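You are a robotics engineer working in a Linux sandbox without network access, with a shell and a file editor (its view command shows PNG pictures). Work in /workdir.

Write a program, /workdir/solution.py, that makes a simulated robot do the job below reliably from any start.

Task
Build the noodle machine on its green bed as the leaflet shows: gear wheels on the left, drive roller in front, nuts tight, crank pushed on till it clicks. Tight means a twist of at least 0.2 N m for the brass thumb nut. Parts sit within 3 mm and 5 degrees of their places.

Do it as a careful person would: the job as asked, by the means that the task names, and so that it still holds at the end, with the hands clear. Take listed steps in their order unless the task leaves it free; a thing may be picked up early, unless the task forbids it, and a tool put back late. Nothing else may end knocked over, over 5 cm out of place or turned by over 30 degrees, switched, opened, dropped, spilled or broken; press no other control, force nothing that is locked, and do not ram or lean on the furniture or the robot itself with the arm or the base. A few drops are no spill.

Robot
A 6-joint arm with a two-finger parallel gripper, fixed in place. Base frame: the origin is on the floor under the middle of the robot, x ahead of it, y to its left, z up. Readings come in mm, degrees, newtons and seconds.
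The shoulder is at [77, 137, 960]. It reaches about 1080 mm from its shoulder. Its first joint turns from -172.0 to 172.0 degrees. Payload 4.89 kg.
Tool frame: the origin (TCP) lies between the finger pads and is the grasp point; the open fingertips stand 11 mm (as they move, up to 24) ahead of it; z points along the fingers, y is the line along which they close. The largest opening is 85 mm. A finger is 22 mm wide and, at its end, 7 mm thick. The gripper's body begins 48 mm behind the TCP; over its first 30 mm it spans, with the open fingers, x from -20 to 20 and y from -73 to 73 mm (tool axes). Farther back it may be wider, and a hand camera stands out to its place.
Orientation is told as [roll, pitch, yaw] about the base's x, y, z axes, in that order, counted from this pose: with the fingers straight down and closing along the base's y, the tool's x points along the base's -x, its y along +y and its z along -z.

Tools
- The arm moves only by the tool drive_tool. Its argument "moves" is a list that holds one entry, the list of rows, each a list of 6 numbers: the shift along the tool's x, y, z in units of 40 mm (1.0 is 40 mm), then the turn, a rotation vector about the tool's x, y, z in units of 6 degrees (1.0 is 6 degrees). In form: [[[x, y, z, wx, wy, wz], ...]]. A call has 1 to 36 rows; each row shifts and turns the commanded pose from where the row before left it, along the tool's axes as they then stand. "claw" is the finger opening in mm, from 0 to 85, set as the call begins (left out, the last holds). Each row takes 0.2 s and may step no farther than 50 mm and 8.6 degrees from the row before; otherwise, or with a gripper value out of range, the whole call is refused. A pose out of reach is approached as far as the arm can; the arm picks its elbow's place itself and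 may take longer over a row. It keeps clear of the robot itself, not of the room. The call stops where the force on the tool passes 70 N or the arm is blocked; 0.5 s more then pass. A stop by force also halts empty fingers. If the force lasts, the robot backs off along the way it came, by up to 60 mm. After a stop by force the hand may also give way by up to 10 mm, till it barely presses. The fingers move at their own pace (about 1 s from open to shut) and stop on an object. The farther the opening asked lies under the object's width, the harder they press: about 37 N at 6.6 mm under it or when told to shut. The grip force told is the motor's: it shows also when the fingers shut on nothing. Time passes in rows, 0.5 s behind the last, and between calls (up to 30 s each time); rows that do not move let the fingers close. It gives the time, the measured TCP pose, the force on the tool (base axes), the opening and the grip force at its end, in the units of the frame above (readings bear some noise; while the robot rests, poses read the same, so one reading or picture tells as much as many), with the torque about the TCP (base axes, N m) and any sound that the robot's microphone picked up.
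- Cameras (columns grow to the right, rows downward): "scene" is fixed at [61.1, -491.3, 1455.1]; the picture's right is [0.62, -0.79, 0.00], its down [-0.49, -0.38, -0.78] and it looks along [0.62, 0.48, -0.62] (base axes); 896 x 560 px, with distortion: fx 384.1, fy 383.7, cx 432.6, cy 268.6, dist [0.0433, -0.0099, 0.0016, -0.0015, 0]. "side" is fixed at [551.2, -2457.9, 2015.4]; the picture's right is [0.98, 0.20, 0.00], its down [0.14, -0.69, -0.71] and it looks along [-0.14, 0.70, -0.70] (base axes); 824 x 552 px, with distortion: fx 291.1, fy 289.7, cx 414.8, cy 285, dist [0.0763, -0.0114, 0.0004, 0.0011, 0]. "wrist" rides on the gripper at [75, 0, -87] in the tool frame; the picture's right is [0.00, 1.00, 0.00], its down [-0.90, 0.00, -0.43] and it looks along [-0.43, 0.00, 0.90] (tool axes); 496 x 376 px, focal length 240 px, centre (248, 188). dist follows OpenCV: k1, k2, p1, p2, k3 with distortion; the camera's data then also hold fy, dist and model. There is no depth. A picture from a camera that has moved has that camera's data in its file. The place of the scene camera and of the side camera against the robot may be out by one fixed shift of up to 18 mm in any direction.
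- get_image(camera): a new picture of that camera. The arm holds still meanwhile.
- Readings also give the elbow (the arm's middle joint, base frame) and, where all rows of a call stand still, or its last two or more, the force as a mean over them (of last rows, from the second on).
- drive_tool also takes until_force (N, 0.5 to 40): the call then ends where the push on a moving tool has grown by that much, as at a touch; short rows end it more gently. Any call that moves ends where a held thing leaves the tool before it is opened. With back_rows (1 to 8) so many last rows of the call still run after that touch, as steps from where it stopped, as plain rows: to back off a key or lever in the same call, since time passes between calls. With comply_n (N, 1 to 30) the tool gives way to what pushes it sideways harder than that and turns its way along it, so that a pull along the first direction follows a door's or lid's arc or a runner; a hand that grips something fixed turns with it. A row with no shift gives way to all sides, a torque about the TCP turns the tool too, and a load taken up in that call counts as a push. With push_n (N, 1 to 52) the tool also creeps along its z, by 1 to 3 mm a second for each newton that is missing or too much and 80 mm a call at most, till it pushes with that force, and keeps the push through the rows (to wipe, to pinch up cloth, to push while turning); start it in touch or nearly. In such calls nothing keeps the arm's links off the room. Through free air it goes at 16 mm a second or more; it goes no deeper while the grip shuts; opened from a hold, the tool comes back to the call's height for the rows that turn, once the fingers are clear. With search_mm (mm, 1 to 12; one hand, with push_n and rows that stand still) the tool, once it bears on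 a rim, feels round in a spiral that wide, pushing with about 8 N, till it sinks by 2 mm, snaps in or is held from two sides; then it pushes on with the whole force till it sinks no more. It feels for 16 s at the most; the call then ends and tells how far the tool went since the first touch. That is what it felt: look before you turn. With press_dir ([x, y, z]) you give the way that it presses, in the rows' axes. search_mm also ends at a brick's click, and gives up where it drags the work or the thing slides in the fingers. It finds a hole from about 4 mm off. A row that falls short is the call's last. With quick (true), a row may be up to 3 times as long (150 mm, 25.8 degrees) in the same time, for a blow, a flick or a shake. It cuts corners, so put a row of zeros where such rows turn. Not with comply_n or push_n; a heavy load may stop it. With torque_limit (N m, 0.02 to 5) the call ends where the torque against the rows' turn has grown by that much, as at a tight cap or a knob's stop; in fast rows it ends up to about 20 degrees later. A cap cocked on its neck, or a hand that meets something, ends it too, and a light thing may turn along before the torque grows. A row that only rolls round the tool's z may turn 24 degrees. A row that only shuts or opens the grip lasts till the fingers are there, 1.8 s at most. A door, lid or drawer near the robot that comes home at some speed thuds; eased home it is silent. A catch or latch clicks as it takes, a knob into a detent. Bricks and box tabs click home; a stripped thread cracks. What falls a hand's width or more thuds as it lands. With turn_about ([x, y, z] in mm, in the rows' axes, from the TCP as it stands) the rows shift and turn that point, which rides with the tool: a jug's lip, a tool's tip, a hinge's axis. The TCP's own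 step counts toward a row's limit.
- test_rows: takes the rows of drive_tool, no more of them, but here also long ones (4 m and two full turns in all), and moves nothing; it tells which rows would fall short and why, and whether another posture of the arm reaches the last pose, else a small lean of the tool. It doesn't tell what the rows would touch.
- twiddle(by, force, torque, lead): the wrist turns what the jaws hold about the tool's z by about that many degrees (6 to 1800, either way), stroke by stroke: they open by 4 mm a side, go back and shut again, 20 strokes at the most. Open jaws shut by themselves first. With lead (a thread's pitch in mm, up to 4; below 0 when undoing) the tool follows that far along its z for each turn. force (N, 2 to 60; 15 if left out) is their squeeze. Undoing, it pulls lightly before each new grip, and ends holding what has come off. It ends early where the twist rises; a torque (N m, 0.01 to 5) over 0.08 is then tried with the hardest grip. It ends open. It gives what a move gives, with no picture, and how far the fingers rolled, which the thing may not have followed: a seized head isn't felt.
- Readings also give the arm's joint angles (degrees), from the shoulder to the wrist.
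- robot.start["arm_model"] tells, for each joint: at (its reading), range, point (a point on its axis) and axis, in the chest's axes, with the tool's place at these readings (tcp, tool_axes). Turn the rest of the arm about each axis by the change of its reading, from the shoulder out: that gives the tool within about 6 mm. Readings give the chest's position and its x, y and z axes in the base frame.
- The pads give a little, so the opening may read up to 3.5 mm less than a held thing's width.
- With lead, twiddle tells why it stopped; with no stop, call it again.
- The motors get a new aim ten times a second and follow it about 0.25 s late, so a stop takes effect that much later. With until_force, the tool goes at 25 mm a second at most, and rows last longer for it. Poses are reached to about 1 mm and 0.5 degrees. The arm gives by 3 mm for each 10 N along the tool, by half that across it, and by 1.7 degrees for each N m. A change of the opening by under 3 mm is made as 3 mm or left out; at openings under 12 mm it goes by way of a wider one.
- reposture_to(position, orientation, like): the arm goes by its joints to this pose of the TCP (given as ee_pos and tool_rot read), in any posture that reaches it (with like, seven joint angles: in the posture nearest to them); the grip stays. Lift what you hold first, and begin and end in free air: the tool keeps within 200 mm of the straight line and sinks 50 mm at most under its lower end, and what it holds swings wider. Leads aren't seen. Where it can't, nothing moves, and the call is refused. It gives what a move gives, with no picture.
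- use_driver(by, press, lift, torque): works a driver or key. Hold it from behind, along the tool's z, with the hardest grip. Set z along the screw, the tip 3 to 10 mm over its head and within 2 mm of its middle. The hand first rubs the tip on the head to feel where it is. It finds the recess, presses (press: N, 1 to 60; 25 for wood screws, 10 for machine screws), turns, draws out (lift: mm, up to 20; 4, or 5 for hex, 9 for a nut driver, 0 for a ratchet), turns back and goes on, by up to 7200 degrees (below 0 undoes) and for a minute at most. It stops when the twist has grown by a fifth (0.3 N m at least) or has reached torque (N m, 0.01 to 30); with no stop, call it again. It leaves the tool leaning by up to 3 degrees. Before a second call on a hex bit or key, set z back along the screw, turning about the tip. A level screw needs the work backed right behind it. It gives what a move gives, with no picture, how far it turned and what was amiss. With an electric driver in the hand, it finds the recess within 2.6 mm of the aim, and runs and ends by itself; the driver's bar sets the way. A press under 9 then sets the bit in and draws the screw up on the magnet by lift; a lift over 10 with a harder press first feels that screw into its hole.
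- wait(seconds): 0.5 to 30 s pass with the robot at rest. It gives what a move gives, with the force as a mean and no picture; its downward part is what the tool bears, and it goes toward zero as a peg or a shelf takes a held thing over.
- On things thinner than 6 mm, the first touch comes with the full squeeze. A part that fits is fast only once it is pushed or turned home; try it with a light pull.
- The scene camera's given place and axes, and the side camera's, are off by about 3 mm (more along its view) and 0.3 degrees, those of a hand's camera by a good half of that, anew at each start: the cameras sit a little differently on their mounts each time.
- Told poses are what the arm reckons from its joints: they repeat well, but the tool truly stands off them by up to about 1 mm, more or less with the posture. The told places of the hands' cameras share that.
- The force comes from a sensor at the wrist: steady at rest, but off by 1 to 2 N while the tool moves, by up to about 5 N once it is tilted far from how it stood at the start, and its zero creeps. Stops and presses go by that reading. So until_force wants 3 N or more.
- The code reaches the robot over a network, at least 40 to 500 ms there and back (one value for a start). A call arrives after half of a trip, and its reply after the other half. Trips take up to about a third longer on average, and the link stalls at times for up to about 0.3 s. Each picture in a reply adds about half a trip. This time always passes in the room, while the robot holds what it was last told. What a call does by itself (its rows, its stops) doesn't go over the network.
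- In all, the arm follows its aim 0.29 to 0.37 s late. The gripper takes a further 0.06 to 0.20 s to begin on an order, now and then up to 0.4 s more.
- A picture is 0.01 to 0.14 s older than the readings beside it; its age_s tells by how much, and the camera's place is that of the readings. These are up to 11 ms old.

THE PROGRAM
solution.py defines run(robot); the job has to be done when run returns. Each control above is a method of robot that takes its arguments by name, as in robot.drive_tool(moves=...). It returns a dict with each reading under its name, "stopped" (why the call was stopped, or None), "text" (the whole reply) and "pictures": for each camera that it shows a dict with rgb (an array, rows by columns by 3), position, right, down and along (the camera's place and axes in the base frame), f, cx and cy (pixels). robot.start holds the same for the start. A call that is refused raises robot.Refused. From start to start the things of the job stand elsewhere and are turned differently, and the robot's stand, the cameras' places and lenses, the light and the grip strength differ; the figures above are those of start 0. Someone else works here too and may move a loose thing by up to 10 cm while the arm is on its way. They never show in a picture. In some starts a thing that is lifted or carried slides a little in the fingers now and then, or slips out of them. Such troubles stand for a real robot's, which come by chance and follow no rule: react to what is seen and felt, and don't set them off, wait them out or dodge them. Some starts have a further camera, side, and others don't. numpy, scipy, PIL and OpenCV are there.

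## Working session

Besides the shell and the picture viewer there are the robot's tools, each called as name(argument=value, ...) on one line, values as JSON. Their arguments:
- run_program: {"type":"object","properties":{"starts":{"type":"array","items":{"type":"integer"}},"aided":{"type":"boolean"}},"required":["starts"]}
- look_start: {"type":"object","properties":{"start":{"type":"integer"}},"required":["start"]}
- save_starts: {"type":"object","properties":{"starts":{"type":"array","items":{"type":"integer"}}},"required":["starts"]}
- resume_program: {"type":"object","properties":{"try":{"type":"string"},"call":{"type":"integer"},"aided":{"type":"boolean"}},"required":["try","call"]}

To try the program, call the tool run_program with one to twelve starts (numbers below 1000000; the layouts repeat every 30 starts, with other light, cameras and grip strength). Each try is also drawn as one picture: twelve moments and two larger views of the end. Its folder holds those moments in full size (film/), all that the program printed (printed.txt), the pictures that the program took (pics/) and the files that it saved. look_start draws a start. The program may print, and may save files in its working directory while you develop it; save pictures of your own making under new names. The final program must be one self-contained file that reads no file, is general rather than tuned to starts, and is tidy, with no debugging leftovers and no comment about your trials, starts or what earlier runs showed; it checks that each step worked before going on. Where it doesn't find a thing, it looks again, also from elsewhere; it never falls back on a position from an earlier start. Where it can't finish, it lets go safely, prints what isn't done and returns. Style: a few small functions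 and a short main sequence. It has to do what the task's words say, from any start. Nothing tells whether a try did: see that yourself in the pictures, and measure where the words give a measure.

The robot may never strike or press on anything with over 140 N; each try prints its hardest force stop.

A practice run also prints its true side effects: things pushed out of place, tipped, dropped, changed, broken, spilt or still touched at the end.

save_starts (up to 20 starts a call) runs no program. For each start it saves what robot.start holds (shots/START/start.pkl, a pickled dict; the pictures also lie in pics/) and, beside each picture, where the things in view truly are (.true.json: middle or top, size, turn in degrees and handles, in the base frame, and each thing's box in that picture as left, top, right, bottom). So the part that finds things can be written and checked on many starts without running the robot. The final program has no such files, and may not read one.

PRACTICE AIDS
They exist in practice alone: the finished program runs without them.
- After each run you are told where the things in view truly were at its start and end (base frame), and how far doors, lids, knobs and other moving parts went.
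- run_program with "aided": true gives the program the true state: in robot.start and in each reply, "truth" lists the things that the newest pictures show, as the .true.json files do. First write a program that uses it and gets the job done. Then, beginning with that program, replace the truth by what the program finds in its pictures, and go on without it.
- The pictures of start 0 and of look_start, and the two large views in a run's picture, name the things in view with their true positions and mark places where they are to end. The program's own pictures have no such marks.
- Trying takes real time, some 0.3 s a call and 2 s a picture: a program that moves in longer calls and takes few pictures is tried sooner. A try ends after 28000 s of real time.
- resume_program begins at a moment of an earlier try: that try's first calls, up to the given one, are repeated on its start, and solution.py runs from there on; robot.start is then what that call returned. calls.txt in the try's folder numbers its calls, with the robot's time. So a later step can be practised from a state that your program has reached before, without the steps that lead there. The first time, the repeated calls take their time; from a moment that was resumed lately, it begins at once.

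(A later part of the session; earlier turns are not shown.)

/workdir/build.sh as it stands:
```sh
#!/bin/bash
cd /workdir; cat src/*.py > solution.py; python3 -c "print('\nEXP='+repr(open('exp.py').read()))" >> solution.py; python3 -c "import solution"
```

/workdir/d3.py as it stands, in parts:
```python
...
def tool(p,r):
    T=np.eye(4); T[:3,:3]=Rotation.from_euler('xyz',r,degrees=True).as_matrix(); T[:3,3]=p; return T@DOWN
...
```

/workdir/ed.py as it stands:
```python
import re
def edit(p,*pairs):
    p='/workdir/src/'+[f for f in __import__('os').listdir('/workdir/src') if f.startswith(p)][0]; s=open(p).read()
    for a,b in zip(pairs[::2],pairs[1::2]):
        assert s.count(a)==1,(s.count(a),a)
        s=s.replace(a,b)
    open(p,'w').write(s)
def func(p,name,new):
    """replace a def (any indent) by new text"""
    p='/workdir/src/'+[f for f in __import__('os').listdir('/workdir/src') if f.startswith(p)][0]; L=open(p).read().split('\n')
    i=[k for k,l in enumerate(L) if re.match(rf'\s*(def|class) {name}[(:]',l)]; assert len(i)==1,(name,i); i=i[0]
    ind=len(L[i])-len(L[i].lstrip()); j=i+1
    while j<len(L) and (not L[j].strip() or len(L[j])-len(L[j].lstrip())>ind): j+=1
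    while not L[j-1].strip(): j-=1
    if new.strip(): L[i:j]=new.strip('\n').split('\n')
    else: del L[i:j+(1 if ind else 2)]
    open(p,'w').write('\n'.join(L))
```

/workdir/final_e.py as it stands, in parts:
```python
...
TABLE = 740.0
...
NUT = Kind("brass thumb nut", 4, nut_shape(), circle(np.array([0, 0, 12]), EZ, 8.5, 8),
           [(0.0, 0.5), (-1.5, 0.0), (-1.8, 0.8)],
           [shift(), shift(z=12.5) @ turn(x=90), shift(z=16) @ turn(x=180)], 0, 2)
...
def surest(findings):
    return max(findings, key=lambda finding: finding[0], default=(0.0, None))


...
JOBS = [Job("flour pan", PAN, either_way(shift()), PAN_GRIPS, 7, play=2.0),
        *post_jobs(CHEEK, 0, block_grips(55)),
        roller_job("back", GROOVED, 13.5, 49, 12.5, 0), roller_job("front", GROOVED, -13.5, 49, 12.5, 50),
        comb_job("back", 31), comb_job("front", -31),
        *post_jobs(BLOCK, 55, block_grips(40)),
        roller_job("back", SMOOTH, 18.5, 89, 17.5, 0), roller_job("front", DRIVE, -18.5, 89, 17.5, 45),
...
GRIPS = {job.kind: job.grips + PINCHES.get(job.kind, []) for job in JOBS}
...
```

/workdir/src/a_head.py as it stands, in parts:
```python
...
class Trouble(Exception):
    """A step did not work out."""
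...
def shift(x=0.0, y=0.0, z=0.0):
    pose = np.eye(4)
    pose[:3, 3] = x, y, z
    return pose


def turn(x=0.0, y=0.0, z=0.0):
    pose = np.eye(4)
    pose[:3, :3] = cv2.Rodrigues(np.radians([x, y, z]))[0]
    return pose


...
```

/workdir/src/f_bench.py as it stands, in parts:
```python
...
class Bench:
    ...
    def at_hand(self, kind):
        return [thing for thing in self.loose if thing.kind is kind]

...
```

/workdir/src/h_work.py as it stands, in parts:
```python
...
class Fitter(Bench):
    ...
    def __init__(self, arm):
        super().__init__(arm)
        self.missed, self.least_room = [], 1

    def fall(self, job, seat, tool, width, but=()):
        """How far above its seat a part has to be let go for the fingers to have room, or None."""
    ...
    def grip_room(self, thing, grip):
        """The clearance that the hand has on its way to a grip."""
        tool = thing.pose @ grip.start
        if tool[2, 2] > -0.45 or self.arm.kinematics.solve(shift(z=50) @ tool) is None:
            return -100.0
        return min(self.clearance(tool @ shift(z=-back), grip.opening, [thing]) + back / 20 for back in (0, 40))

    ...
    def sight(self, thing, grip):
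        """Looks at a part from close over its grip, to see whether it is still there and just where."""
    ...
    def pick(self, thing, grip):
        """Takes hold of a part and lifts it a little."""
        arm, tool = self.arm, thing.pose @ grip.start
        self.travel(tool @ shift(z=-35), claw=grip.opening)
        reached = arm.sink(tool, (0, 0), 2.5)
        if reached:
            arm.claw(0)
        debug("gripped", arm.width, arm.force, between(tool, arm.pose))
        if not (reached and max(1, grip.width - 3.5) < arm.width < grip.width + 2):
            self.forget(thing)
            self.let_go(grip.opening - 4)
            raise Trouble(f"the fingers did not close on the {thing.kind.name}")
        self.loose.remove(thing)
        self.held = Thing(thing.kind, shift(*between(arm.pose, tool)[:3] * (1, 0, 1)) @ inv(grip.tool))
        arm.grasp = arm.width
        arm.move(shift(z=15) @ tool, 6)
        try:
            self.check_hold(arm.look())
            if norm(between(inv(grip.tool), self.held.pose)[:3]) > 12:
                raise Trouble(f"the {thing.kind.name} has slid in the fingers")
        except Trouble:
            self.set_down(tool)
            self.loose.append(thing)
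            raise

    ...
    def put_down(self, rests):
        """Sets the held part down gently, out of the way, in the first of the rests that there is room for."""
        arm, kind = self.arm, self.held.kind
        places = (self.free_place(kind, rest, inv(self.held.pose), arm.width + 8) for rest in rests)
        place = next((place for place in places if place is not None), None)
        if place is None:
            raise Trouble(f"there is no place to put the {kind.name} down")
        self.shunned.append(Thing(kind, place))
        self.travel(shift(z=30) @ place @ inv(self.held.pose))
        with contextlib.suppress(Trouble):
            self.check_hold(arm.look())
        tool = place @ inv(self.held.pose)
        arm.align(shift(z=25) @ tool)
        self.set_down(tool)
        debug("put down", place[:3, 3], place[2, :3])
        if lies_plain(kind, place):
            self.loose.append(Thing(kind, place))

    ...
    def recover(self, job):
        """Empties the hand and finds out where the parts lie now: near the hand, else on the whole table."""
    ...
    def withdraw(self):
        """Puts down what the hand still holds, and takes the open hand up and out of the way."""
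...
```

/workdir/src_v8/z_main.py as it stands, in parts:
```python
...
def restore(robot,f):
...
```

```bash
cd /workdir && python3 - <<'E'
from ed import *
edit('h_','''        """Sets the held part down gently, out of the way, in the first of the rests that there is room for."""
''','''        """Sets the held part down gently, in the first of the rests that there is room for, else where it was."""
''','''        place = next((place for place in places if place is not None), None)
        if place is None:
            raise Trouble(f"there is no place to put the {kind.name} down")
''','''        place = next((place for place in places if place is not None), self.taken_from)
''','''        self.missed, self.least_room = [], 1

''','''        self.missed, self.least_room, self.taken_from = [], 1, None

''','''        arm.grasp = arm.width
''','''        arm.grasp, self.taken_from = arm.width, thing.pose
''')
E
cat > exp.py <<'E'
b=restore(robot,'/workdir/state24.pkl'); arm=b.arm; K=arm.kinematics
b.spots=[(a.pose[:2,3]+c.pose[:2,3])/2 for a,c in itertools.combinations_with_replacement(b.loose,2)]
opts=[(b.grip_room(n,g),n,g) for n in b.at_hand(NUT) for g in GRIPS[NUT] if abs(g.tool[2,2]+0.707)<0.01 and g.tool[2,0]>0]
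_,n,g=surest(opts); print(_,n.pose[:3,3])
b.sight(n,g); b.pick(n,g)
bad=min((shift(262,-318,TABLE)@turn(z=y) for y in range(0,360,10)),key=lambda p:norm((p@g.tool)[:3,2]-(0.6,0.35,-0.7)))
b.free_place=lambda *a:bad
try: b.put_down(NUT.ways); print('no trouble')
except Trouble as t: print('trouble',t,arm.width,arm.pose[:3,3])
del b.free_place
b.recover(JOBS[13]); print([(t.pose[:3,3].round(),t.pose[2,2].round(2)) for t in b.at_hand(NUT)])
b.withdraw()
E
./build.sh
```

```text
(no output)
```

resume_program(try="046_start130", call=24)

```text
start 130: the program ran to its end; ended at 61 s after 3 calls; force stops 0; side effects: none; picture: runs/048_start130/film.png
truly, at the start (base frame, mm): flour pan middle [690.0, -265.0, 751.0], turned -44.0 degrees; side cheek middle [325.0, -191.0, 768.0], turned -128.0 degrees; bearing block middle [392.0, -286.0, 760.0], turned -53.0 degrees; top bar middle [358.0, -341.0, 752.0], turned -51.0 degrees; side cheek middle [434.0, -251.0, 768.0], turned -53.0 degrees; bearing block middle [521.0, -375.0, 760.0], turned 17.0 degrees; top bar middle [461.0, -442.0, 752.0], turned -46.0 degrees; noodle comb middle [630.0, 32.0, 773.0], turned -116.0 degrees; noodle comb middle [658.0, 18.0, 773.0], turned -116.0 degrees; grooved roller middle [696.0, 5.0, 780.0], turned -26.0 degrees; grooved roller middle [736.0, -14.0, 780.0], turned -26.0 degrees; long drive roller middle [777.0, -44.0, 780.0], turned -26.0 degrees; short smooth roller middle [829.0, -59.0, 780.0], turned -26.0 degrees; dough hopper middle [896.0, -191.0, 760.0], turned -133.0 degrees; brass thumb nut middle [247.0, -285.0, 748.0], turned -136.0 degrees; brass thumb nut middle [283.0, -357.0, 748.0], turned -55.0 degrees
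truly, at the end (base frame, mm): flour pan middle [690.0, -265.0, 751.0], turned -44.0 degrees; side cheek middle [325.0, -191.0, 768.0], turned -128.0 degrees; bearing block middle [392.0, -286.0, 760.0], turned -53.0 degrees; top bar middle [358.0, -341.0, 752.0], turned -51.0 degrees; side cheek middle [434.0, -251.0, 768.0], turned -53.0 degrees; bearing block middle [521.0, -375.0, 760.0], turned 17.0 degrees; top bar middle [461.0, -442.0, 752.0], turned -46.0 degrees; noodle comb middle [630.0, 32.0, 773.0], turned -116.0 degrees; noodle comb middle [658.0, 18.0, 773.0], turned -116.0 degrees; grooved roller middle [696.0, 5.0, 780.0], turned -26.0 degrees; grooved roller middle [736.0, -14.0, 780.0], turned -26.0 degrees; long drive roller middle [777.0, -44.0, 780.0], turned -26.0 degrees; short smooth roller middle [829.0, -59.0, 780.0], turned -26.0 degrees; dough hopper middle [896.0, -191.0, 760.0], turned -133.0 degrees; brass thumb nut middle [247.0, -285.0, 748.0], turned -136.0 degrees; brass thumb nut middle [283.0, -357.0, 748.0], turned -55.0 degrees
6.607944598014797 [ 247.74 -283.72  739.85]
                  ^^^^^^^^^^^^^^^^^^^^^^^^^^^^^^^^^^^^^^^^^^^^
  File "solution.py", line 890, in follow
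    stopped = self.drive(poses, **options)
  File "solution.py", line 884, in drive
    raise OutOfReach("the arm does not get to a place")
<run_path>.OutOfReach: the arm does not get to a place

real 7
```

```bash
cd /workdir && cp final_e.py solution.py; grep -v "  see" $(ls -d runs/*start130 | tail -1)/log.txt | cut -c1-200 | tail -20
```

```text
  File "solution.py", line 1882, in run
    exec(EXP,dict(globals(),robot=robot,fresh=fresh))
    ~~~~^^^^^^^^^^^^^^^^^^^^^^^^^^^^^^^^^^^^^^^^^^^^^
  File "<string>", line 5, in <module>
  File "solution.py", line 1446, in noting
    step(fitter, thing, grip)
    ~~~~^^^^^^^^^^^^^^^^^^^^^
  File "solution.py", line 1543, in pick
    self.travel(tool @ shift(z=-35), claw=grip.opening)
    ~~~~~~~~~~~^^^^^^^^^^^^^^^^^^^^^^^^^^^^^^^^^^^^^^^^
  File "solution.py", line 1053, in travel
    self.arm.follow([pose for a, b in zip(corners, corners[1:]) if norm(between(a, b)) > 0.05
    ~~~~~~~~~~~~~~~^^^^^^^^^^^^^^^^^^^^^^^^^^^^^^^^^^^^^^^^^^^^^^^^^^^^^^^^^^^^^^^^^^^^^^^^^^
                     for pose in waypoints(a, b, 38)], **options)
                     ^^^^^^^^^^^^^^^^^^^^^^^^^^^^^^^^^^^^^^^^^^^^
  File "solution.py", line 890, in follow
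    stopped = self.drive(poses, **options)
  File "solution.py", line 884, in drive
    raise OutOfReach("the arm does not get to a place")
<run_path>.OutOfReach: the arm does not get to a place
```

```bash
cd /workdir && ls && cat exp.py && cat build.sh && cat final.py && wc -l solution.py src/*.py && cmp solution.py final_e.py && diff -r src src_v8
```

```text
__pycache__
build.sh
d1.py
d10.py
d11.py
d12.py
d13.py
d14.py
d15.py
d16.py
d17.py
d18.py
d19.py
d2.py
d20.py
d21.py
d22.py
d23.py
d24.py
d25.py
d26.py
d27.py
d28.py
d29.py
d3.py
d30.py
d31.py
d32.py
d33.py
d34.py
d35.py
d36.py
d37.py
d38.py
d39.py
d4.py
d40.py
d41.py
d42.py
d43.py
d44.py
d45.py
d46.py
d47.py
d48.py
d49.py
d5.py
d50.py
d51.py
d52.py
d53.py
d54.py
d55.py
d56.py
d57.py
d58.py
d59.py
d6.py
d60.py
d61.py
d62.py
d63.py
d64.py
d65.py
d66.py
d67.py
d68.py
d69.py
d7.py
d70.py
d71.py
d72.py
d73.py
d74.py
d8.py
d9.py
dev.py
dimfit.py
e1.py
e2.py
e3.py
e4.py
e5.py
e6.py
ed.py
ends.py
exp.py
exp_drop.py
exp_drop2.py
exp_drop3.py
exp_full.py
final.py
final_a.py
final_b.py
final_c.py
final_d.py
final_e.py
geo.py
leaf.pkl
lp.py
m.py
mc.py
mm.py
mosaic.py
mv.py
o1.txt
o2.txt
pics
plan.py
rect.py
rs.py
runs
shots
solution.py
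spots121.pkl
spots123.pkl
src
src_v1
src_v2
src_v3
src_v4
src_v5
src_v6
src_v7
src_v8
st.sh
start0
state1000.pkl
state1001.pkl
state1002.pkl
state1003.pkl
state1004.pkl
state1010.pkl
state1011.pkl
state1025.pkl
state1026.pkl
state1027.pkl
state1028.pkl
state1029.pkl
state188.pkl
state24.pkl
state482.pkl
state497.pkl
state51.pkl
v
b=restore(robot,'/workdir/state24.pkl'); arm=b.arm; K=arm.kinematics
b.spots=[(a.pose[:2,3]+c.pose[:2,3])/2 for a,c in itertools.combinations_with_replacement(b.loose,2)]
opts=[(b.grip_room(n,g),n,g) for n in b.at_hand(NUT) for g in GRIPS[NUT] if abs(g.tool[2,2]+0.707)<0.01 and g.tool[2,0]>0]
_,n,g=surest(opts); print(_,n.pose[:3,3])
b.sight(n,g); b.pick(n,g)
bad=min((shift(262,-318,TABLE)@turn(z=y) for y in range(0,360,10)),key=lambda p:norm((p@g.tool)[:3,2]-(0.6,0.35,-0.7)))
b.free_place=lambda *a:bad
try: b.put_down(NUT.ways); print('no trouble')
except Trouble as t: print('trouble',t,arm.width,arm.pose[:3,3])
del b.free_place
b.recover(JOBS[13]); print([(t.pose[:3,3].round(),t.pose[2,2].round(2)) for t in b.at_hand(NUT)])
b.withdraw()
#!/bin/bash
cd /workdir; cat src/*.py > solution.py; python3 -c "print('\nEXP='+repr(open('exp.py').read()))" >> solution.py; python3 -c "import solution"
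# builds the final solution.py: all sources but z_main, without debug and snap calls
import ast,glob,re,sys
src=''.join(open(f).read() for f in sorted(glob.glob('/workdir/src/*.py')) if 'z_main' not in f)
isdbg=lambda n:isinstance(n,ast.Expr) and isinstance(n.value,ast.Call) and getattr(n.value.func,'id','') in('debug','snap')
kill=set()
for n in ast.walk(ast.parse(src)):
    if isdbg(n) or isinstance(n,ast.If) and not n.orelse and all(map(isdbg,n.body)): kill|=set(range(n.lineno,n.end_lineno+1))
out='\n'.join(l for i,l in enumerate(src.split('\n'),1) if i not in kill)
out=re.sub(r'\n+(# -{20})',r'\n\n\n\1',out).rstrip('\n')+'\n'
assert 'debug' not in out and 'snap(' not in out
compile(out,'x','exec'); open(sys.argv[1] if sys.argv[1:] else '/workdir/solution.py','w').write(out)
print(len(out.split('\n')),'lines; long:',[i for i,l in enumerate(out.split('\n'),1) if len(l)>120])
  1783 solution.py
    71 src/a_head.py
   118 src/b1_shape.py
   245 src/b2_parts.py
   128 src/c_view.py
   219 src/d_search.py
   181 src/e_arm.py
   328 src/f_bench.py
   139 src/g_jobs.py
   409 src/h_work.py
    47 src/z_main.py
  3668 total
diff -r src/a_head.py src_v8/a_head.py
25,28d24
< class OutOfReach(Trouble):
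<     """The arm has ended a move short of its goal."""
< 
< 
diff -r src/e_arm.py src_v8/e_arm.py
47,51d46
<     def is_easy(self, pose):
<         """Whether the arm reaches a pose without folding its wrist back near the robot's body."""
<         joints = self.solve(pose)
<         return joints is not None and joints[2] < 135
< 
101,103d95
<             if "out of reach" in self.reply["text"] and norm(between(way[:first + 37][-1], self.pose)) > 6:
<                 self.aim = self.pose
<                 raise OutOfReach("the arm does not get to a place")
diff -r src/f_bench.py src_v8/f_bench.py
104,109d103
<     def look_from(self, tool):
<         """Takes a picture from a pose of the tool, or from as near to it as the arm gets."""
<         with contextlib.suppress(OutOfReach):
<             self.travel(tool, claw=85)
<         return self.arm.look()
< 
111c105,106
<         return self.look_from(self.viewpoint(np.array(target, float), distance, yaw))
---
>         self.travel(self.viewpoint(np.array(target, float), distance, yaw), claw=85)
>         return self.arm.look()
122c117,118
<             view = self.look_from(turn(z=bearing) @ shift(540, 0, 1200) @ DOWN)
---
>             self.travel(turn(z=bearing) @ shift(540, 0, 1200) @ DOWN, claw=85)
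>             view = self.arm.look()
diff -r src/h_work.py src_v8/h_work.py
12,23d11
< def noting_misses(step):
<     """Makes a step note a grip with which it fails, so that other grips come first from then on."""
<     @functools.wraps(step)
<     def noting(fitter, thing, grip):
<         try:
<             step(fitter, thing, grip)
<         except Trouble:
<             fitter.missed.append(grip)
<             raise
<     return noting
< 
< 
29c17
<         self.missed, self.least_room, self.taken_from = [], 1, None
---
>         self.missed, self.least_room = [], 1
65d52
<     @noting_misses
71c58,59
<                 view = self.look_from(tool @ shift(z=-back))
---
>                 self.travel(tool @ shift(z=-back), claw=85)
>                 view = self.arm.look()
76a65
>             self.missed.append(grip)
110d98
<     @noting_misses
119a108
>             self.missed.append(grip)
125c114
<         arm.grasp, self.taken_from = arm.width, thing.pose
---
>         arm.grasp = arm.width
294c283
<             if (place @ tool)[2, 2] < -0.6 and self.arm.kinematics.is_easy(place @ tool) and all(
---
>             if (place @ tool)[2, 2] < -0.6 and all(
301c290
<         """Sets the held part down gently, in the first of the rests that there is room for, else where it was."""
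---
>         """Sets the held part down gently, out of the way, in the first of the rests that there is room for."""
304,305c293,295
<         place = next((place for place in places if place is not None), self.taken_from)
<         self.shunned.append(Thing(kind, place))
---
>         place = next((place for place in places if place is not None), None)
>         if place is None:
>             raise Trouble(f"there is no place to put the {kind.name} down")
```

```bash
cd /workdir && cat src/a_head.py src/e_arm.py src/z_main.py
```

```text
"""Builds the noodle machine on its green bed, in the order of the leaflet.

Parts are found by fitting their edge models to pictures of the hand camera.
Lengths are in mm, angles in degrees, and poses are 4 x 4 matrices. The machine
frame stands on the middle of the bed's top: x to the right, y to the back, z up.
"""
import contextlib
import copy
import functools
import itertools

import cv2
import numpy as np
from numpy.linalg import inv, norm
from scipy.spatial import ConvexHull
from scipy.spatial.transform import Rotation

EX, EY, EZ = np.eye(3)


class Trouble(Exception):
    """A step did not work out."""


class OutOfReach(Trouble):
    """The arm has ended a move short of its goal."""


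# ---------------------------------------------------------------- poses

def shift(x=0.0, y=0.0, z=0.0):
    pose = np.eye(4)
    pose[:3, 3] = x, y, z
    return pose


def turn(x=0.0, y=0.0, z=0.0):
    pose = np.eye(4)
    pose[:3, :3] = cv2.Rodrigues(np.radians([x, y, z]))[0]
    return pose


def nudge(step):
    """The pose made of a shift (step[:3]) and a rotation vector (step[3:])."""
    return shift(*step[:3]) @ turn(*step[3:])


def between(a, b):
    """The step from pose a to pose b, in a's axes."""
    rel = inv(a) @ b
    return np.r_[rel[:3, 3], Rotation.from_matrix(rel[:3, :3]).as_rotvec(degrees=True)]


def apply(pose, points):
    return np.asarray(points, float) @ pose[:3, :3].T + pose[:3, 3]


def heading(vector):
    return np.degrees(np.arctan2(vector[1], vector[0]))


def unit(vectors):
    return vectors / np.maximum(norm(vectors, axis=-1, keepdims=True), 1e-9)


def either_way(pose):
    return [pose, pose @ turn(z=180)]


DOWN = turn(y=180)


# ---------------------------------------------------------------- the arm

JOINTS = [0, 1, 3, 4, 5, 6]
LINK = 56


class Kinematics:
    """The arm's joints, for telling ahead what is in reach and where the links go."""

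    def __init__(self, start):
        model = start["arm_model"]
        self.home, self.axes = np.array(model["at"])[JOINTS], unit(np.array(model["axis"])[JOINTS])
        self.points = np.array(model["point"])[JOINTS] + start["chest position"]
        self.limits = np.array(model["range"])[JOINTS] + (5, -5)
        self.limits[2, 0], self.limits[4] = 14, (25, 155)
        self.tool = shift(*np.add(model["tcp"], start["chest position"]))
        self.tool[:3, :3] = Rotation.from_matrix(np.transpose(model["tool_axes"])).as_matrix()

    def forward(self, joints):
        """The tool's pose, and a point and the axis of each joint."""
        pose, points, axes = np.eye(4), [], []
        for point, axis, angle in zip(self.points, self.axes, joints - self.home):
            points.append(apply(pose, point))
            axes.append(pose[:3, :3] @ axis)
            pose = pose @ shift(*point) @ turn(*axis * angle) @ shift(*-point)
        return pose @ self.tool, np.array(points), np.array(axes)

    def bearing(self, point):
        return heading(point[:2] - self.points[0, :2])

    def solve(self, pose):
        """The joint angles for a pose of the tool, or None if it is out of reach."""
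        first = self.bearing(pose[:3, 3]) - 12
        joints = np.array([first, 20, 90, 110, 90, (first - heading(-pose[:3, 0]) + 180) % 360 - 180])
        for _ in range(25):
            now, points, axes = self.forward(joints)
            error = (between(now, pose).reshape(2, 3) @ now[:3, :3].T).ravel()
            if norm(error) < 0.01:
                joints[5] = (joints[5] + 180) % 360 - 180
                return joints if np.all((joints > self.limits[:, 0]) & (joints < self.limits[:, 1])) else None
            slopes = np.r_[np.radians(np.cross(axes, now[:3, 3] - points)).T, axes.T]
            step = np.linalg.lstsq(slopes, error, rcond=None)[0]
            joints = joints + step * min(1, 25 / np.abs(step).max())
        return None

    def is_easy(self, pose):
        """Whether the arm reaches a pose without folding its wrist back near the robot's body."""
        joints = self.solve(pose)
        return joints is not None and joints[2] < 135

    def links(self, joints):
        """Points along the forearm and the wrist; the links are up to LINK thick round them."""
        tool, points, _ = self.forward(joints)
        chain = [*points[2:], apply(tool, (0, 0, -190))]
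        return np.vstack([np.linspace(a, b, 16) for a, b in zip(chain, chain[1:])])


def waypoints(start, goal, step):
    """Poses on the straight way between two poses, each within one row's reach of the last."""
    way = between(start, goal)
    count = int(max(norm(way[:3]) / step, norm(way[3:]) / 7.5)) + 1
    return [start @ nudge(way * (index + 1) / count) for index in range(count)]


class Arm:
    """Moves the tool to poses, and keeps track of the pose that it was last told."""

    def __init__(self, robot):
        self.robot, self.kinematics = robot, Kinematics(robot.start)
        self.correction, self.bias = np.eye(4), np.zeros(3)
        self.heard, self.grasp = "", 0.0
        self.read(robot.start)
        self.aim = self.pose

    def call(self, control, **arguments):
        try:
            return getattr(self.robot, control)(**arguments)
        except self.robot.Refused as refusal:
            raise Trouble(f"a call was refused ({refusal})") from refusal

    def read(self, reply):
        self.reply, self.width, self.joints = reply, reply["width"], np.array(reply["joint angles"])[JOINTS]
        self.force = np.array(reply.get("mean force", reply["wrist_force"]), float)
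        self.heard += "".join(line for line in reply["text"].splitlines() if line.startswith("heard"))
        self.pose = shift(*reply["ee_pos"] + self.bias)
        self.pose[:3, :3] = Rotation.from_euler("xyz", reply["tool_rot"], degrees=True).as_matrix() @ DOWN[:3, :3]

    def drive(self, poses, still=2, **options):
        """Goes through the poses and rests; returns why it was stopped, if it was."""
        way = [self.aim, *poses]
        rows = [between(a, b) / (40, 40, 40, 6, 6, 6) for a, b in zip(way, poses)] + [np.zeros(6)] * still
        for first in range(0, len(rows), 36):
            self.read(self.call("drive_tool", moves=[np.array(rows[first:first + 36]).tolist()], **options))
            if self.grasp and (self.width < 0.6 * self.grasp or self.reply["gripper_force"] < 3):
                self.aim, self.grasp = self.pose, 0.0
                raise Trouble("a part has slipped out of the fingers")
            if self.reply["stopped"]:
                self.aim = self.pose
                return self.reply["stopped"]
            if "out of reach" in self.reply["text"] and norm(between(way[:first + 37][-1], self.pose)) > 6:
                self.aim = self.pose
                raise OutOfReach("the arm does not get to a place")
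        self.aim = way[-1]
        return None

    def follow(self, poses, **options):
        """Goes through poses in free air, where the reading also tells how far the arm sags."""
        stopped = self.drive(poses, **options)
        if stopped:
            raise Trouble(f"the arm was stopped: {stopped}")
        drift = between(self.aim, self.pose)
        if np.abs(drift / (1, 1, 1, 0.6, 0.6, 0.6)).max() > 1:
            self.aim = self.pose

    def move(self, goal, step=35.0, **options):
        self.follow(waypoints(self.aim, goal, step), **options)

    def align(self, goal, reach=0.0):
        """Moves to a pose as closely as the arm can, for a point that lies reach ahead of the TCP."""
        for _ in range(3):
            self.move(goal, 10)
            error = between(goal @ shift(z=reach), self.pose @ shift(z=reach))
            if np.abs(error / (0.5, 0.5, 0.8, 0.45, 0.45, 0.45)).max() < 1:
                return
            self.aim = self.aim @ nudge(0.8 * between(self.aim, self.pose))

    def touch(self, goal, force, gentle=(0.0, 0.0)):
        """Moves straight towards a pose, the first and last gentle mm slowly; tells whether a push ended that."""
        start, way = self.aim, between(self.aim, goal)
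        length = max(norm(way[:3]), 0.01)
        marks = [0.0]
        while marks[-1] < length:
            slow = marks[-1] < gentle[0] or marks[-1] + 4 > length - gentle[1]
            marks.append(min(length, marks[-1] + (1.3 if slow else 5)))
        if not self.drive([start @ nudge(way * mark / length) for mark in marks[1:]], until_force=force):
            return False
        self.aim = start @ nudge(way * np.clip(between(start, self.pose)[:3] @ way[:3] / length ** 2, 0, 1))
        return True

    def short_of(self, goal, way):
        """How far the tool is from a pose, along a way."""
        return (goal[:3, 3] - self.pose[:3, 3]) @ way

    def sink(self, goal, gentle, slack):
        """Touches on towards a pose, more firmly where it sticks; tells whether the tool came within slack."""
        way, force = unit(goal[:3, 3] - self.aim[:3, 3]), 6
        for _ in range(6):
            before = self.short_of(goal, way)
            if not self.touch(goal, force, gentle) or self.short_of(goal, way) < slack:
                return True
            debug("touched", force, before, self.short_of(goal, way), self.force)
            if force > 10 and before - self.short_of(goal, way) < 1.5:
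                break
            force = min(force + 3, 12)
        return False

    def press(self, way, force, **options):
        """Pushes along a way with a force."""
        self.drive([], still=6, push_n=force, press_dir=(way @ self.aim[:3, :3]).tolist(), **options)
        self.aim = self.pose

    def twiddle(self, **options):
        """Turns what is between the fingers; tells whether the twist rose to the torque."""
        self.read(self.call("twiddle", **options))
        self.aim = self.pose
        debug("twiddle", self.reply["text"].split("\n")[-3:])
        return "torque asked" in str(self.reply["stopped"])

    def claw(self, width):
        self.grasp = 0.0
        self.drive([], still=1, claw=width)

    def look(self):
        view = View(self.call("get_image", camera="wrist")["pictures"]["wrist"], self.correction)
        view.things = [(jaws_shape(round(self.width)), view.tool)]
        change = 0.5 * (view.tool[:3, 3] - self.pose[:3, 3])
        self.bias = self.bias + change
        self.aim, self.pose = shift(*change) @ self.aim, shift(*change) @ self.pose
        return view



import sys, os, pickle, json, time, traceback
np.set_printoptions(suppress=True,precision=2,linewidth=200)
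LOG=None; CALLS=[0]; SN=[0]
def debug(*a):
    print(f'[{CALLS[0]}]',*[np.round(x,2) if isinstance(x,(float,np.ndarray,np.floating)) else x for x in a], file=LOG or sys.stdout, flush=True)
def snap(view,things):
    if LOG is None: return
    im=cv2.resize((255*(view.rgb[:,:,::-1].clip(0,255)/255)**0.75).astype(np.uint8),None,fx=2,fy=2,interpolation=cv2.INTER_CUBIC)
    for t in things:
        p,px,n=view.outline(t.shape,t.pose); o,c=view.find_edges(px,n,1.5)
        for q,oo,cc in zip(px,o,c):
            cv2.circle(im,tuple(int(v) for v in ((q+0.5)*32-8)),12,(0,255,0) if cc>0.4 and abs(oo)<0.8 else (0,0,255),-1,cv2.LINE_AA,4)
    SN[0]+=1; cv2.imwrite(f's{CALLS[0]:03d}_{SN[0]:03d}.jpg',im[::-1,::-1])
class Counted:
    def __init__(self,robot): self.r=robot; self.start=robot.start; self.Refused=robot.Refused
    def __getattr__(self,n):
        f=getattr(self.r,n)
        def g(**k):
            CALLS[0]+=1; r=f(**k)
            with open('replies.txt','a') as o: print(f'[{CALLS[0]}]',n,{a:b for a,b in k.items() if a!='moves'},len(k.get('moves',[[]])[0]),r['text'].replace('\n',' | '),file=o)
            return r
        return g
KINDS={k.name:k for k in KIT+[BED,RACK,LEAFLET]}
def save(b):
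    P=lambda t:t and (t.kind.name,t.pose)
    pickle.dump(dict(start={k:v for k,v in b.start.items() if k!='pictures'},arm=(b.arm.correction,b.arm.bias,b.arm.aim),white=b.white,one=[P(t) for t in (b.bed,b.leaflet,b.rack,b.held)],loose=[P(t) for t in b.loose],built=[P(t) for t in b.built],calls=CALLS[0]),open(f'state{CALLS[0]}.pkl','wb'))
    debug('SAVED')
def restore(robot,f):
    d=pickle.load(open(f,'rb')); now=robot.start; robot.start=d['start']; arm=Arm(robot); b=Fitter(arm); b.start=d['start']
    arm.correction,arm.bias,arm.aim=d['arm']
    if 'ee_pos' in now:
        arm.read(now); assert norm(between(arm.aim,arm.pose))<3,'replay differs'
    else: arm.pose=arm.aim; arm.width=85; arm.joints=arm.kinematics.solve(arm.aim)
    T=lambda p:p and Thing(KINDS[p[0]],p[1])
    b.white=d['white']; b.bed,b.leaflet,b.rack,b.held=map(T,d['one']); b.far_side=Thing(FAR_SIDE,b.bed.pose); b.loose=list(map(T,d['loose'])); b.built=list(map(T,d['built'])); CALLS[0]=d['calls']
    return b
plain_run=run
def run(robot):
    global LOG
    LOG=open('log.txt','w'); fresh='arm_model' in robot.start and robot.start.get('t',0)<0.1; robot=Counted(robot); t0=time.time()
    try:
        exec(EXP,dict(globals(),robot=robot,fresh=fresh))
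    except Exception:
        traceback.print_exc(file=LOG); print(traceback.format_exc()[-300:])
    print('real',round(time.time()-t0))
```

```bash
cd /workdir && cat src/h_work.py
```

```text
# ---------------------------------------------------------------- handling

IN_HAND = (3, 0.6, 3, 2, 4, 1.5)
SLIPS = ([(x, z, 0) for x, z in itertools.product((0, 8, -8), (0, 6, 12, 18))]
         + [(0, z, swing) for z, swing in itertools.product((2, 12), (10, -10, 22, -22))])
FREE = (2, 2, 2, 2, 2, 2)
TIGHT, PITCH = 0.35, 1.25


def noting_misses(step):
    """Makes a step note a grip with which it fails, so that other grips come first from then on."""
    @functools.wraps(step)
    def noting(fitter, thing, grip):
        try:
            step(fitter, thing, grip)
        except Trouble:
            fitter.missed.append(grip)
            raise
    return noting


class Fitter(Bench):
    """Takes parts from the table and sets them into the machine."""

    def __init__(self, arm):
        super().__init__(arm)
        self.missed, self.least_room, self.taken_from = [], 1, None

    def fall(self, job, seat, tool, width, but=()):
        """How far above its seat a part has to be let go for the fingers to have room, or None."""
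        for height in np.arange(job.stop, job.fall + 0.1, 0.5):
            if all(self.clearance(self.bed.pose @ job.before(seat, height) @ tool, opening, but) > 0.3
                   for opening in (width + 4, width)):
                return height
        return None

    def grip_room(self, thing, grip):
        """The clearance that the hand has on its way to a grip."""
        tool = thing.pose @ grip.start
        if tool[2, 2] > -0.45 or self.arm.kinematics.solve(shift(z=50) @ tool) is None:
            return -100.0
        return min(self.clearance(tool @ shift(z=-back), grip.opening, [thing]) + back / 20 for back in (0, 40))

    def choose(self, job, things):
        """The part, the grip and the seat that leave the hand the most room, or None."""
        best = np.inf, None
        for grip, thing in itertools.product(job.grips, things):
            cost = grip.cost + 3 * self.missed.count(grip)
            room = self.grip_room(thing, grip) if cost < best[0] else -100
            cost += 1.5 * max(5 - room, 0)
            for seat in job.seats if room > self.least_room and cost < best[0] else ():
                fall = self.fall(job, seat, grip.tool, grip.width, [thing])
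                ends = [self.arm.kinematics.solve(pose) for pose in (
                    thing.pose @ grip.start, self.bed.pose @ shift(z=130 - seat[2, 3] / 2) @ seat @ grip.tool)]
                if fall is not None and ends[1] is not None:
                    twist = max(abs(ends[0][5]), abs(ends[1][5]), 90) - 90
                    snug = 3 - self.clearance(self.bed.pose @ job.before(seat, fall) @ grip.tool, grip.width + 4)
                    total = cost + (fall - job.stop) / 5 + twist / 40 + max(snug, 0) / 2
                    best = min(best, (total, (thing, grip, seat)), key=lambda option: option[0])
        if best[1]: debug("choose", best[0], best[1][1].cost, best[1][1].width, best[1][1].tool[:3, 3], best[1][1].tool[:3, 2])
        return best[1]

    @noting_misses
    def sight(self, thing, grip):
        """Looks at a part from close over its grip, to see whether it is still there and just where."""
        tool = thing.pose @ grip.start
        for back in (110, 150, 190):
            if self.clearance(tool @ shift(z=-back), 85) > 16:
                view = self.look_from(tool @ shift(z=-back))
                break
        else:
            view = self.look_at(thing.pose[:3, 3], 260)
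        self.update(view)
        if thing not in self.loose:
            raise Trouble(f"the {thing.kind.name} is not where it was")

    def check_hold(self, view):
        """Measures how the part lies in the fingers, also where it has slid or swung in them."""
        def attempt(guess):
            move, sure = fit([view], [Thing(self.held.kind, guess)], IN_HAND, (8, 5, 3, 2, 1.5), view.tool)
            return sure, move @ guess

        if self.held.shape.gleaming:
            return
        self.screened([view])
        pads = shift(z=fingertip(self.arm.width) - 7)
        slips = [view.tool @ pads @ shift(x, 0, z) @ turn(y=swing) @ inv(pads) @ self.held.pose
                 for x, z, swing in SLIPS]
        sure, pose = likeliest(attempt, view.tool @ self.held.pose, slips)
        debug("hold", sure, between(np.eye(4), inv(view.tool) @ pose @ inv(self.held.pose)), self.arm.width, self.arm.force)
        if sure < 0.33:
            raise Trouble(f"the {self.held.kind.name} does not show clearly in the fingers")
        snap(view, [Thing(self.held.kind, pose)])
        self.held.pose = inv(view.tool) @ pose

    def check_machine(self, view):
        """Measures where the machine stands, as seen from this posture of the arm."""
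        machine = [self.bed, *self.built]
        self.screened([view])
        if self.held:
            view.things.append((self.held.shape, view.tool @ self.held.pose))
        move, sure = fit([view], machine, (0.6, 0.6, 0.4, 0.01, 0.01, 0.2), (3, 2, 1.5))
        debug("machine", sure, between(self.bed.pose, move @ self.bed.pose))
        for thing in machine if sure > 0.3 else ():
            thing.pose = move @ thing.pose
        snap(view, machine)

    @noting_misses
    def pick(self, thing, grip):
        """Takes hold of a part and lifts it a little."""
        arm, tool = self.arm, thing.pose @ grip.start
        self.travel(tool @ shift(z=-35), claw=grip.opening)
        reached = arm.sink(tool, (0, 0), 2.5)
        if reached:
            arm.claw(0)
        debug("gripped", arm.width, arm.force, between(tool, arm.pose))
        if not (reached and max(1, grip.width - 3.5) < arm.width < grip.width + 2):
            self.forget(thing)
            self.let_go(grip.opening - 4)
            raise Trouble(f"the fingers did not close on the {thing.kind.name}")
        self.loose.remove(thing)
        self.held = Thing(thing.kind, shift(*between(arm.pose, tool)[:3] * (1, 0, 1)) @ inv(grip.tool))
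        arm.grasp, self.taken_from = arm.width, thing.pose
        arm.move(shift(z=15) @ tool, 6)
        try:
            self.check_hold(arm.look())
            if norm(between(inv(grip.tool), self.held.pose)[:3]) > 12:
                raise Trouble(f"the {thing.kind.name} has slid in the fingers")
        except Trouble:
            self.set_down(tool)
            self.loose.append(thing)
            raise

    def aim_at(self, job, seat, distance):
        """The pose of the tool that has the held part a distance before a seat."""
        return self.bed.pose @ job.before(seat, distance) @ inv(self.held.pose)

    def bring(self, job, seat):
        """Carries the part to just before where it enters the machine, and sets it there by sight."""
        self.travel(self.aim_at(job, seat, job.entry + 13))
        view = self.arm.look()
        self.check_hold(view)
        self.check_machine(view)
        self.arm.align(self.aim_at(job, seat, job.entry + 3), self.held.pose[2, 3])

    def insert(self, job, seat, width):
        """Takes the part in as far as the fingers have room; where it catches, the hand feels for the way."""
        arm, way = self.arm, -self.bed.pose[:3, :3] @ job.out
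        for _ in range(3):
            self.bring(job, seat)
            fall = self.fall(job, seat, inv(self.held.pose), width)
            debug("fall", fall, between(self.aim_at(job, seat, job.entry + 3), arm.pose))
            if fall is None:
                raise Trouble(f"the {job.kind.name} has slid too far in the fingers")
            depth, slack = (fall, 1.5) if fall > job.stop else (fall - 1.5, 4)
            goal = self.aim_at(job, seat, depth)
            if arm.sink(goal, (8, 4), slack):
                debug("lowered", arm.short_of(goal, way), arm.force, bool(arm.reply["stopped"]))
                return
            arm.press(way, 8, search_mm=3)
            left = arm.short_of(goal, way)
            debug("searched", left, between(goal, arm.pose), arm.reply["stopped"])
            if left < slack or arm.sink(shift(*way * left) @ arm.aim, (8, 4), slack):
                return
            out = -way * (job.entry + 8 - depth - arm.short_of(goal, way))
            arm.move(shift(*out) @ arm.aim, 10)
        raise Trouble(f"the {job.kind.name} does not go in")

    def let_go(self, width):
        """Opens the fingers a little and draws them back."""
        arm = self.arm
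        arm.claw(max(width + 4, 12))
        self.held = None
        arm.move(arm.aim @ shift(z=-40), 12)

    def set_down(self, tool):
        """Lowers the hand to a pose till the held part touches, and lets it go."""
        self.arm.touch(shift(z=-3) @ tool, 4, (0, 12))
        self.let_go(self.arm.width + 2)

    def landings(self, job, seat):
        """Poses near which a part may lie after it was let go: a crank swings, and a comb may catch by one end."""
        if job.kind is CRANK:
            poses = [SHAFT @ shift(x) @ turn(x=roll) for x in (1, 5) for roll in range(0, 360, 6)]
        else:
            poses = [pose for height in np.arange(job.stop, min(job.entry, 14) + 1, 3.5)
                     for pose in around(job.before(seat, height), 4)]
        if job.kind is COMB:
            poses += [job.before(seat, 10.5) @ shift(3 * end) @ turn(y=-8 * end) for end in (1, -1)]
        return [self.bed.pose @ pose for pose in poses]

    def inspect(self, job, seat):
        """Looks where a part was let go; from a second side if that leaves a doubt, as it does with a thin comb."""
        views, yaw = [], heading(-self.arm.aim[:3, 0])
        if job.kind is CRANK:
            seat, yaw = SHAFT @ turn(x=-90), heading(self.bed.pose[:3, 1])
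        for swing in (0, 70):
            views.append(self.look_at(apply(self.bed.pose @ seat, (0, 0, 0)), 230, yaw + swing))
            self.check_machine(views[-1])
            findings = [locate(self.screened(views), job.kind, guess, self.white, FREE, (5, 3, 2, 1.5))
                        for guess in self.landings(job, seat)]
            sure, pose = surest((sure + 0.08 * (self.misfit(job, pose) < 1), pose) for sure, pose in findings)
            debug("inspect", job.name, sure, self.misfit(job, pose), between(self.bed.pose @ seat, pose))
            snap(views[-1], [Thing(job.kind, pose)])
            if sure > 0.5 and self.misfit(job, pose) < 0.8 and job.kind is not COMB:
                break
        if sure > 0.36:
            self.loose.append(Thing(job.kind, pose))

    def misfit(self, job, pose):
        """How far a part is from where it slides to by itself; 1 is the most that counts as in place."""
        errors = []
        for seat in job.seats:
            target, axis = self.bed.pose @ job.before(seat, job.stop), job.kind.axis
            angle = norm(between(target, pose)[3:]) if axis is None else np.degrees(norm((target - pose)[:3, axis]))
            errors.append(max(norm(between(target, pose)[:3]) / job.play, angle / 4))
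        return min(errors)

    def set_in(self, job):
        """Takes a part for a job, sets it into the machine and looks how it lies there."""
        things = self.at_hand(job.kind)
        things = [thing for thing in things if self.on_bed(thing.pose)] or things
        plan = self.choose(job, things)
        if plan:
            self.sight(*plan[:2])
            plan = self.choose(job, plan[:1])
        if not plan:
            return self.turn_over(things[0])
        thing, grip, seat = plan
        self.pick(thing, grip)
        self.arm.heard = ""
        self.insert(job, seat, grip.width)
        if job.kind is CRANK and "snap" not in self.arm.heard:
            self.push_on()
        self.let_go(grip.width)
        self.inspect(job, seat)

    def on_bed(self, pose):
        return np.all(np.abs(apply(inv(self.bed.pose), pose[:3, 3])[:2]) < (100, 82))

    def screw_down(self, job, nut):
        """Turns a nut that sits on its post till it is down and the twist has twice risen to tight."""
        arm, seat, height, stops = self.arm, self.bed.pose @ job.seats[0], job.stop, 0
        yaw = turn(z=arm.kinematics.bearing(seat[:3, 3]))
        self.travel(level(seat) @ shift(z=height + 35) @ yaw @ NUT_GRIPS[0].tool, claw=36)
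        for _ in range(8):
            arm.align(level(seat) @ shift(z=height + 0.5) @ turn(z=heading(-arm.pose[:3, 0])) @ NUT_GRIPS[0].tool)
            tight = arm.twiddle(by=900, force=15, torque=TIGHT, lead=PITCH)
            view = self.screened([arm.look()], [nut])
            sure, nut.pose = surest(locate(view, NUT, shift(z=z) @ seat, self.white, (0.5, 0.5, 2, 0.01, 0.01, 0.01))
                                    for z in (0, 3, 6, 9))
            height = max(0, nut.pose[2, 3] - seat[2, 3])
            debug("nut", height, sure)
            stops = stops + 1 if tight else 0
            if stops > 1 and height < 3.5 or sure < 0.25:
                break
        arm.move(shift(z=40) @ arm.aim, 12)
        if stops < 2 or height > 3.5:
            self.loose.remove(nut)
            raise Trouble(f"the {job.name} does not screw down")

    def push_on(self):
        """Pushes the held crank on; where it does not click, a light lift tells whether it is on the shaft at all."""
        arm, out = self.arm, self.bed.pose[:3, 0]
        arm.press(-out, 20)
        arm.touch(shift(*out * 1.5) @ arm.aim, 30)
        rest = arm.aim
        if "snap" not in arm.heard:
            on_shaft = arm.touch(shift(*out + 4 * EZ) @ rest, 5, (5, 0))
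            arm.move(rest if on_shaft else shift(*out * 25) @ rest, 10)
            if not on_shaft:
                raise Trouble("the crank has missed its shaft")

    def push_home(self):
        """Pushes on the crank's hub with the shut fingers till it clicks."""
        arm, way = self.arm, -self.bed.pose[:3, 0]
        tool = self.bed.pose @ SHAFT @ shift(26 + 11, 0, -6) @ turn(z=180) @ DOWN @ shift(z=-fingertip(0))
        self.travel(shift(*-way * 25) @ tool, claw=0)
        arm.touch(shift(*way * 3) @ tool, 8)
        for force in (20, 35, 50):
            if "snap" not in arm.heard:
                arm.press(way, force)
        debug("pushed", arm.heard, arm.short_of(tool, way))
        arm.move(shift(*-way * 25) @ tool, 10)
        if "snap" not in arm.heard:
            raise Trouble("the crank does not click")

    def free_place(self, kind, rest, tool, width):
        """A place at which a part that is held in some way can be left at rest, and taken on from; or None."""
        onward = onward_grips(kind, rest)
        for place in self.free_places(kind, rest) if kind is COMB or is_steep(rest @ tool) else ():
            if (place @ tool)[2, 2] < -0.6 and self.arm.kinematics.is_easy(place @ tool) and all(
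                    self.clearance(place @ tool @ shift(z=-back), width) > 2 + back / 8 for back in (0, 40)):
                if kind is COMB or any(self.grip_room(Thing(kind, place), grip) > 3 for grip in onward):
                    return place
        return None

    def put_down(self, rests):
        """Sets the held part down gently, in the first of the rests that there is room for, else where it was."""
        arm, kind = self.arm, self.held.kind
        places = (self.free_place(kind, rest, inv(self.held.pose), arm.width + 8) for rest in rests)
        place = next((place for place in places if place is not None), self.taken_from)
        self.shunned.append(Thing(kind, place))
        self.travel(shift(z=30) @ place @ inv(self.held.pose))
        with contextlib.suppress(Trouble):
            self.check_hold(arm.look())
        tool = place @ inv(self.held.pose)
        arm.align(shift(z=25) @ tool)
        self.set_down(tool)
        debug("put down", place[:3, 3], place[2, :3])
        if lies_plain(kind, place):
            self.loose.append(Thing(kind, place))

    def regrip(self, thing):
        """A grip by which a part can be put down as near to upright as may be, or None."""
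        rooms = [(self.grip_room(thing, grip), grip) for grip in GRIPS[thing.kind]]
        merits = [(min(room, 4) - 3 * self.missed.count(grip), grip) for room, grip in rooms if room > self.least_room]
        cleared = copy.copy(self)
        cleared.loose = [other for other in self.loose if other is not thing]
        for rest in thing.kind.ways:
            options = [(merit - 6 * max((thing.pose @ grip.start)[2, 2], (rest @ grip.tool)[2, 2]), grip)
                       for merit, grip in merits if thing.kind is COMB or is_steep(rest @ grip.tool)]
            for _, grip in best_first(options)[:4]:
                if cleared.free_place(thing.kind, rest, grip.tool, grip.width + 8) is not None:
                    return grip
        return None

    def turn_over(self, thing):
        """Lays a part that offers no grip for its job down in a better way, or else clears a neighbour away."""
        gaps = [(-gap((thing.shape, thing.pose), (other.shape, other.pose), 50), other)
                for other in self.loose if other not in (thing, *self.racked())]
        for part in [thing] + [other for nearness, other in best_first(gaps)[:2] if nearness > -50]:
            self.shunned = [] if part is thing else [part]
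            grip = self.regrip(part)
            debug("turn over", part.kind.name, part.pose[:3, 3], part.pose[2, :3], grip and grip.width)
            if grip:
                self.sight(part, grip)
                self.pick(part, grip)
                return self.put_down(part.kind.ways)
        self.forget(thing)
        self.least_room = max(self.least_room - 2.5, -4)
        raise Trouble(f"there is no free grip on the {thing.kind.name}")

    def recover(self, job):
        """Empties the hand and finds out where the parts lie now: near the hand, else on the whole table."""
        if self.arm.grasp:
            self.put_down(self.held.kind.ways)
        self.held, spot = None, self.last_seen.pop(job.kind, self.arm.pose[:3, 3])
        if job.kind in self.missing() and self.on_bed(shift(*spot)):
            self.inspect(job, job.seats[0])
        if not self.placed(job):
            self.look_round(spot, job.kind)
        if job.kind in self.missing() and not self.placed(job):
            self.survey(job.kind)
        if not self.at_hand(job.kind):
            raise Trouble(f"a {job.kind.name} is not to be found")

    def complete(self, job):
        """Does a step of the leaflet, again if need be, till its part is seen in place."""
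        self.missed, self.shunned, self.least_room = [], [], 1
        reason = f"the {job.name} does not stay in its place"
        for attempt in range(12):
            try:
                if attempt or not self.at_hand(job.kind):
                    self.recover(job)
                if not self.placed(job):
                    self.set_in(job)
                for thing in self.placed(job)[:1]:
                    if job.kind is NUT:
                        self.screw_down(job, thing)
                    if job.kind is CRANK and "snap" not in self.arm.heard:
                        self.push_home()
                    self.loose.remove(thing)
                    self.built.append(thing)
                    return
            except Trouble as trouble:
                debug("TROUBLE", job.name, trouble, self.arm.pose[:3, 3], self.arm.width)
                print(f"Setback with the {job.name}: {trouble}.")
                reason = trouble
        raise Trouble(reason)

    def placed(self, job):
        return [thing for thing in self.at_hand(job.kind) if self.misfit(job, thing.pose) < 1]

    def withdraw(self):
        """Puts down what the hand still holds, and takes the open hand up and out of the way."""
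        with contextlib.suppress(Trouble):
            if self.arm.grasp:
                self.put_down(self.held.kind.ways)
        with contextlib.suppress(Trouble):
            if self.arm.grasp:
                self.set_down(shift(z=TABLE - self.arm.aim[2, 3]) @ self.arm.aim)
            self.held = None
            if self.bed:
                self.travel(self.viewpoint(self.bed.pose[:3, 3], 400), claw=85)


def run(robot):
    fitter, jobs = Fitter(Arm(robot)), list(JOBS)
    try:
        fitter.get_bearings()
        while jobs:
            fitter.complete(jobs[0])
            del jobs[0]
    except Trouble as trouble:
        print(f"Stopped, as {trouble}. Not done: {', '.join(job.name for job in jobs)}.")
    fitter.withdraw()
```

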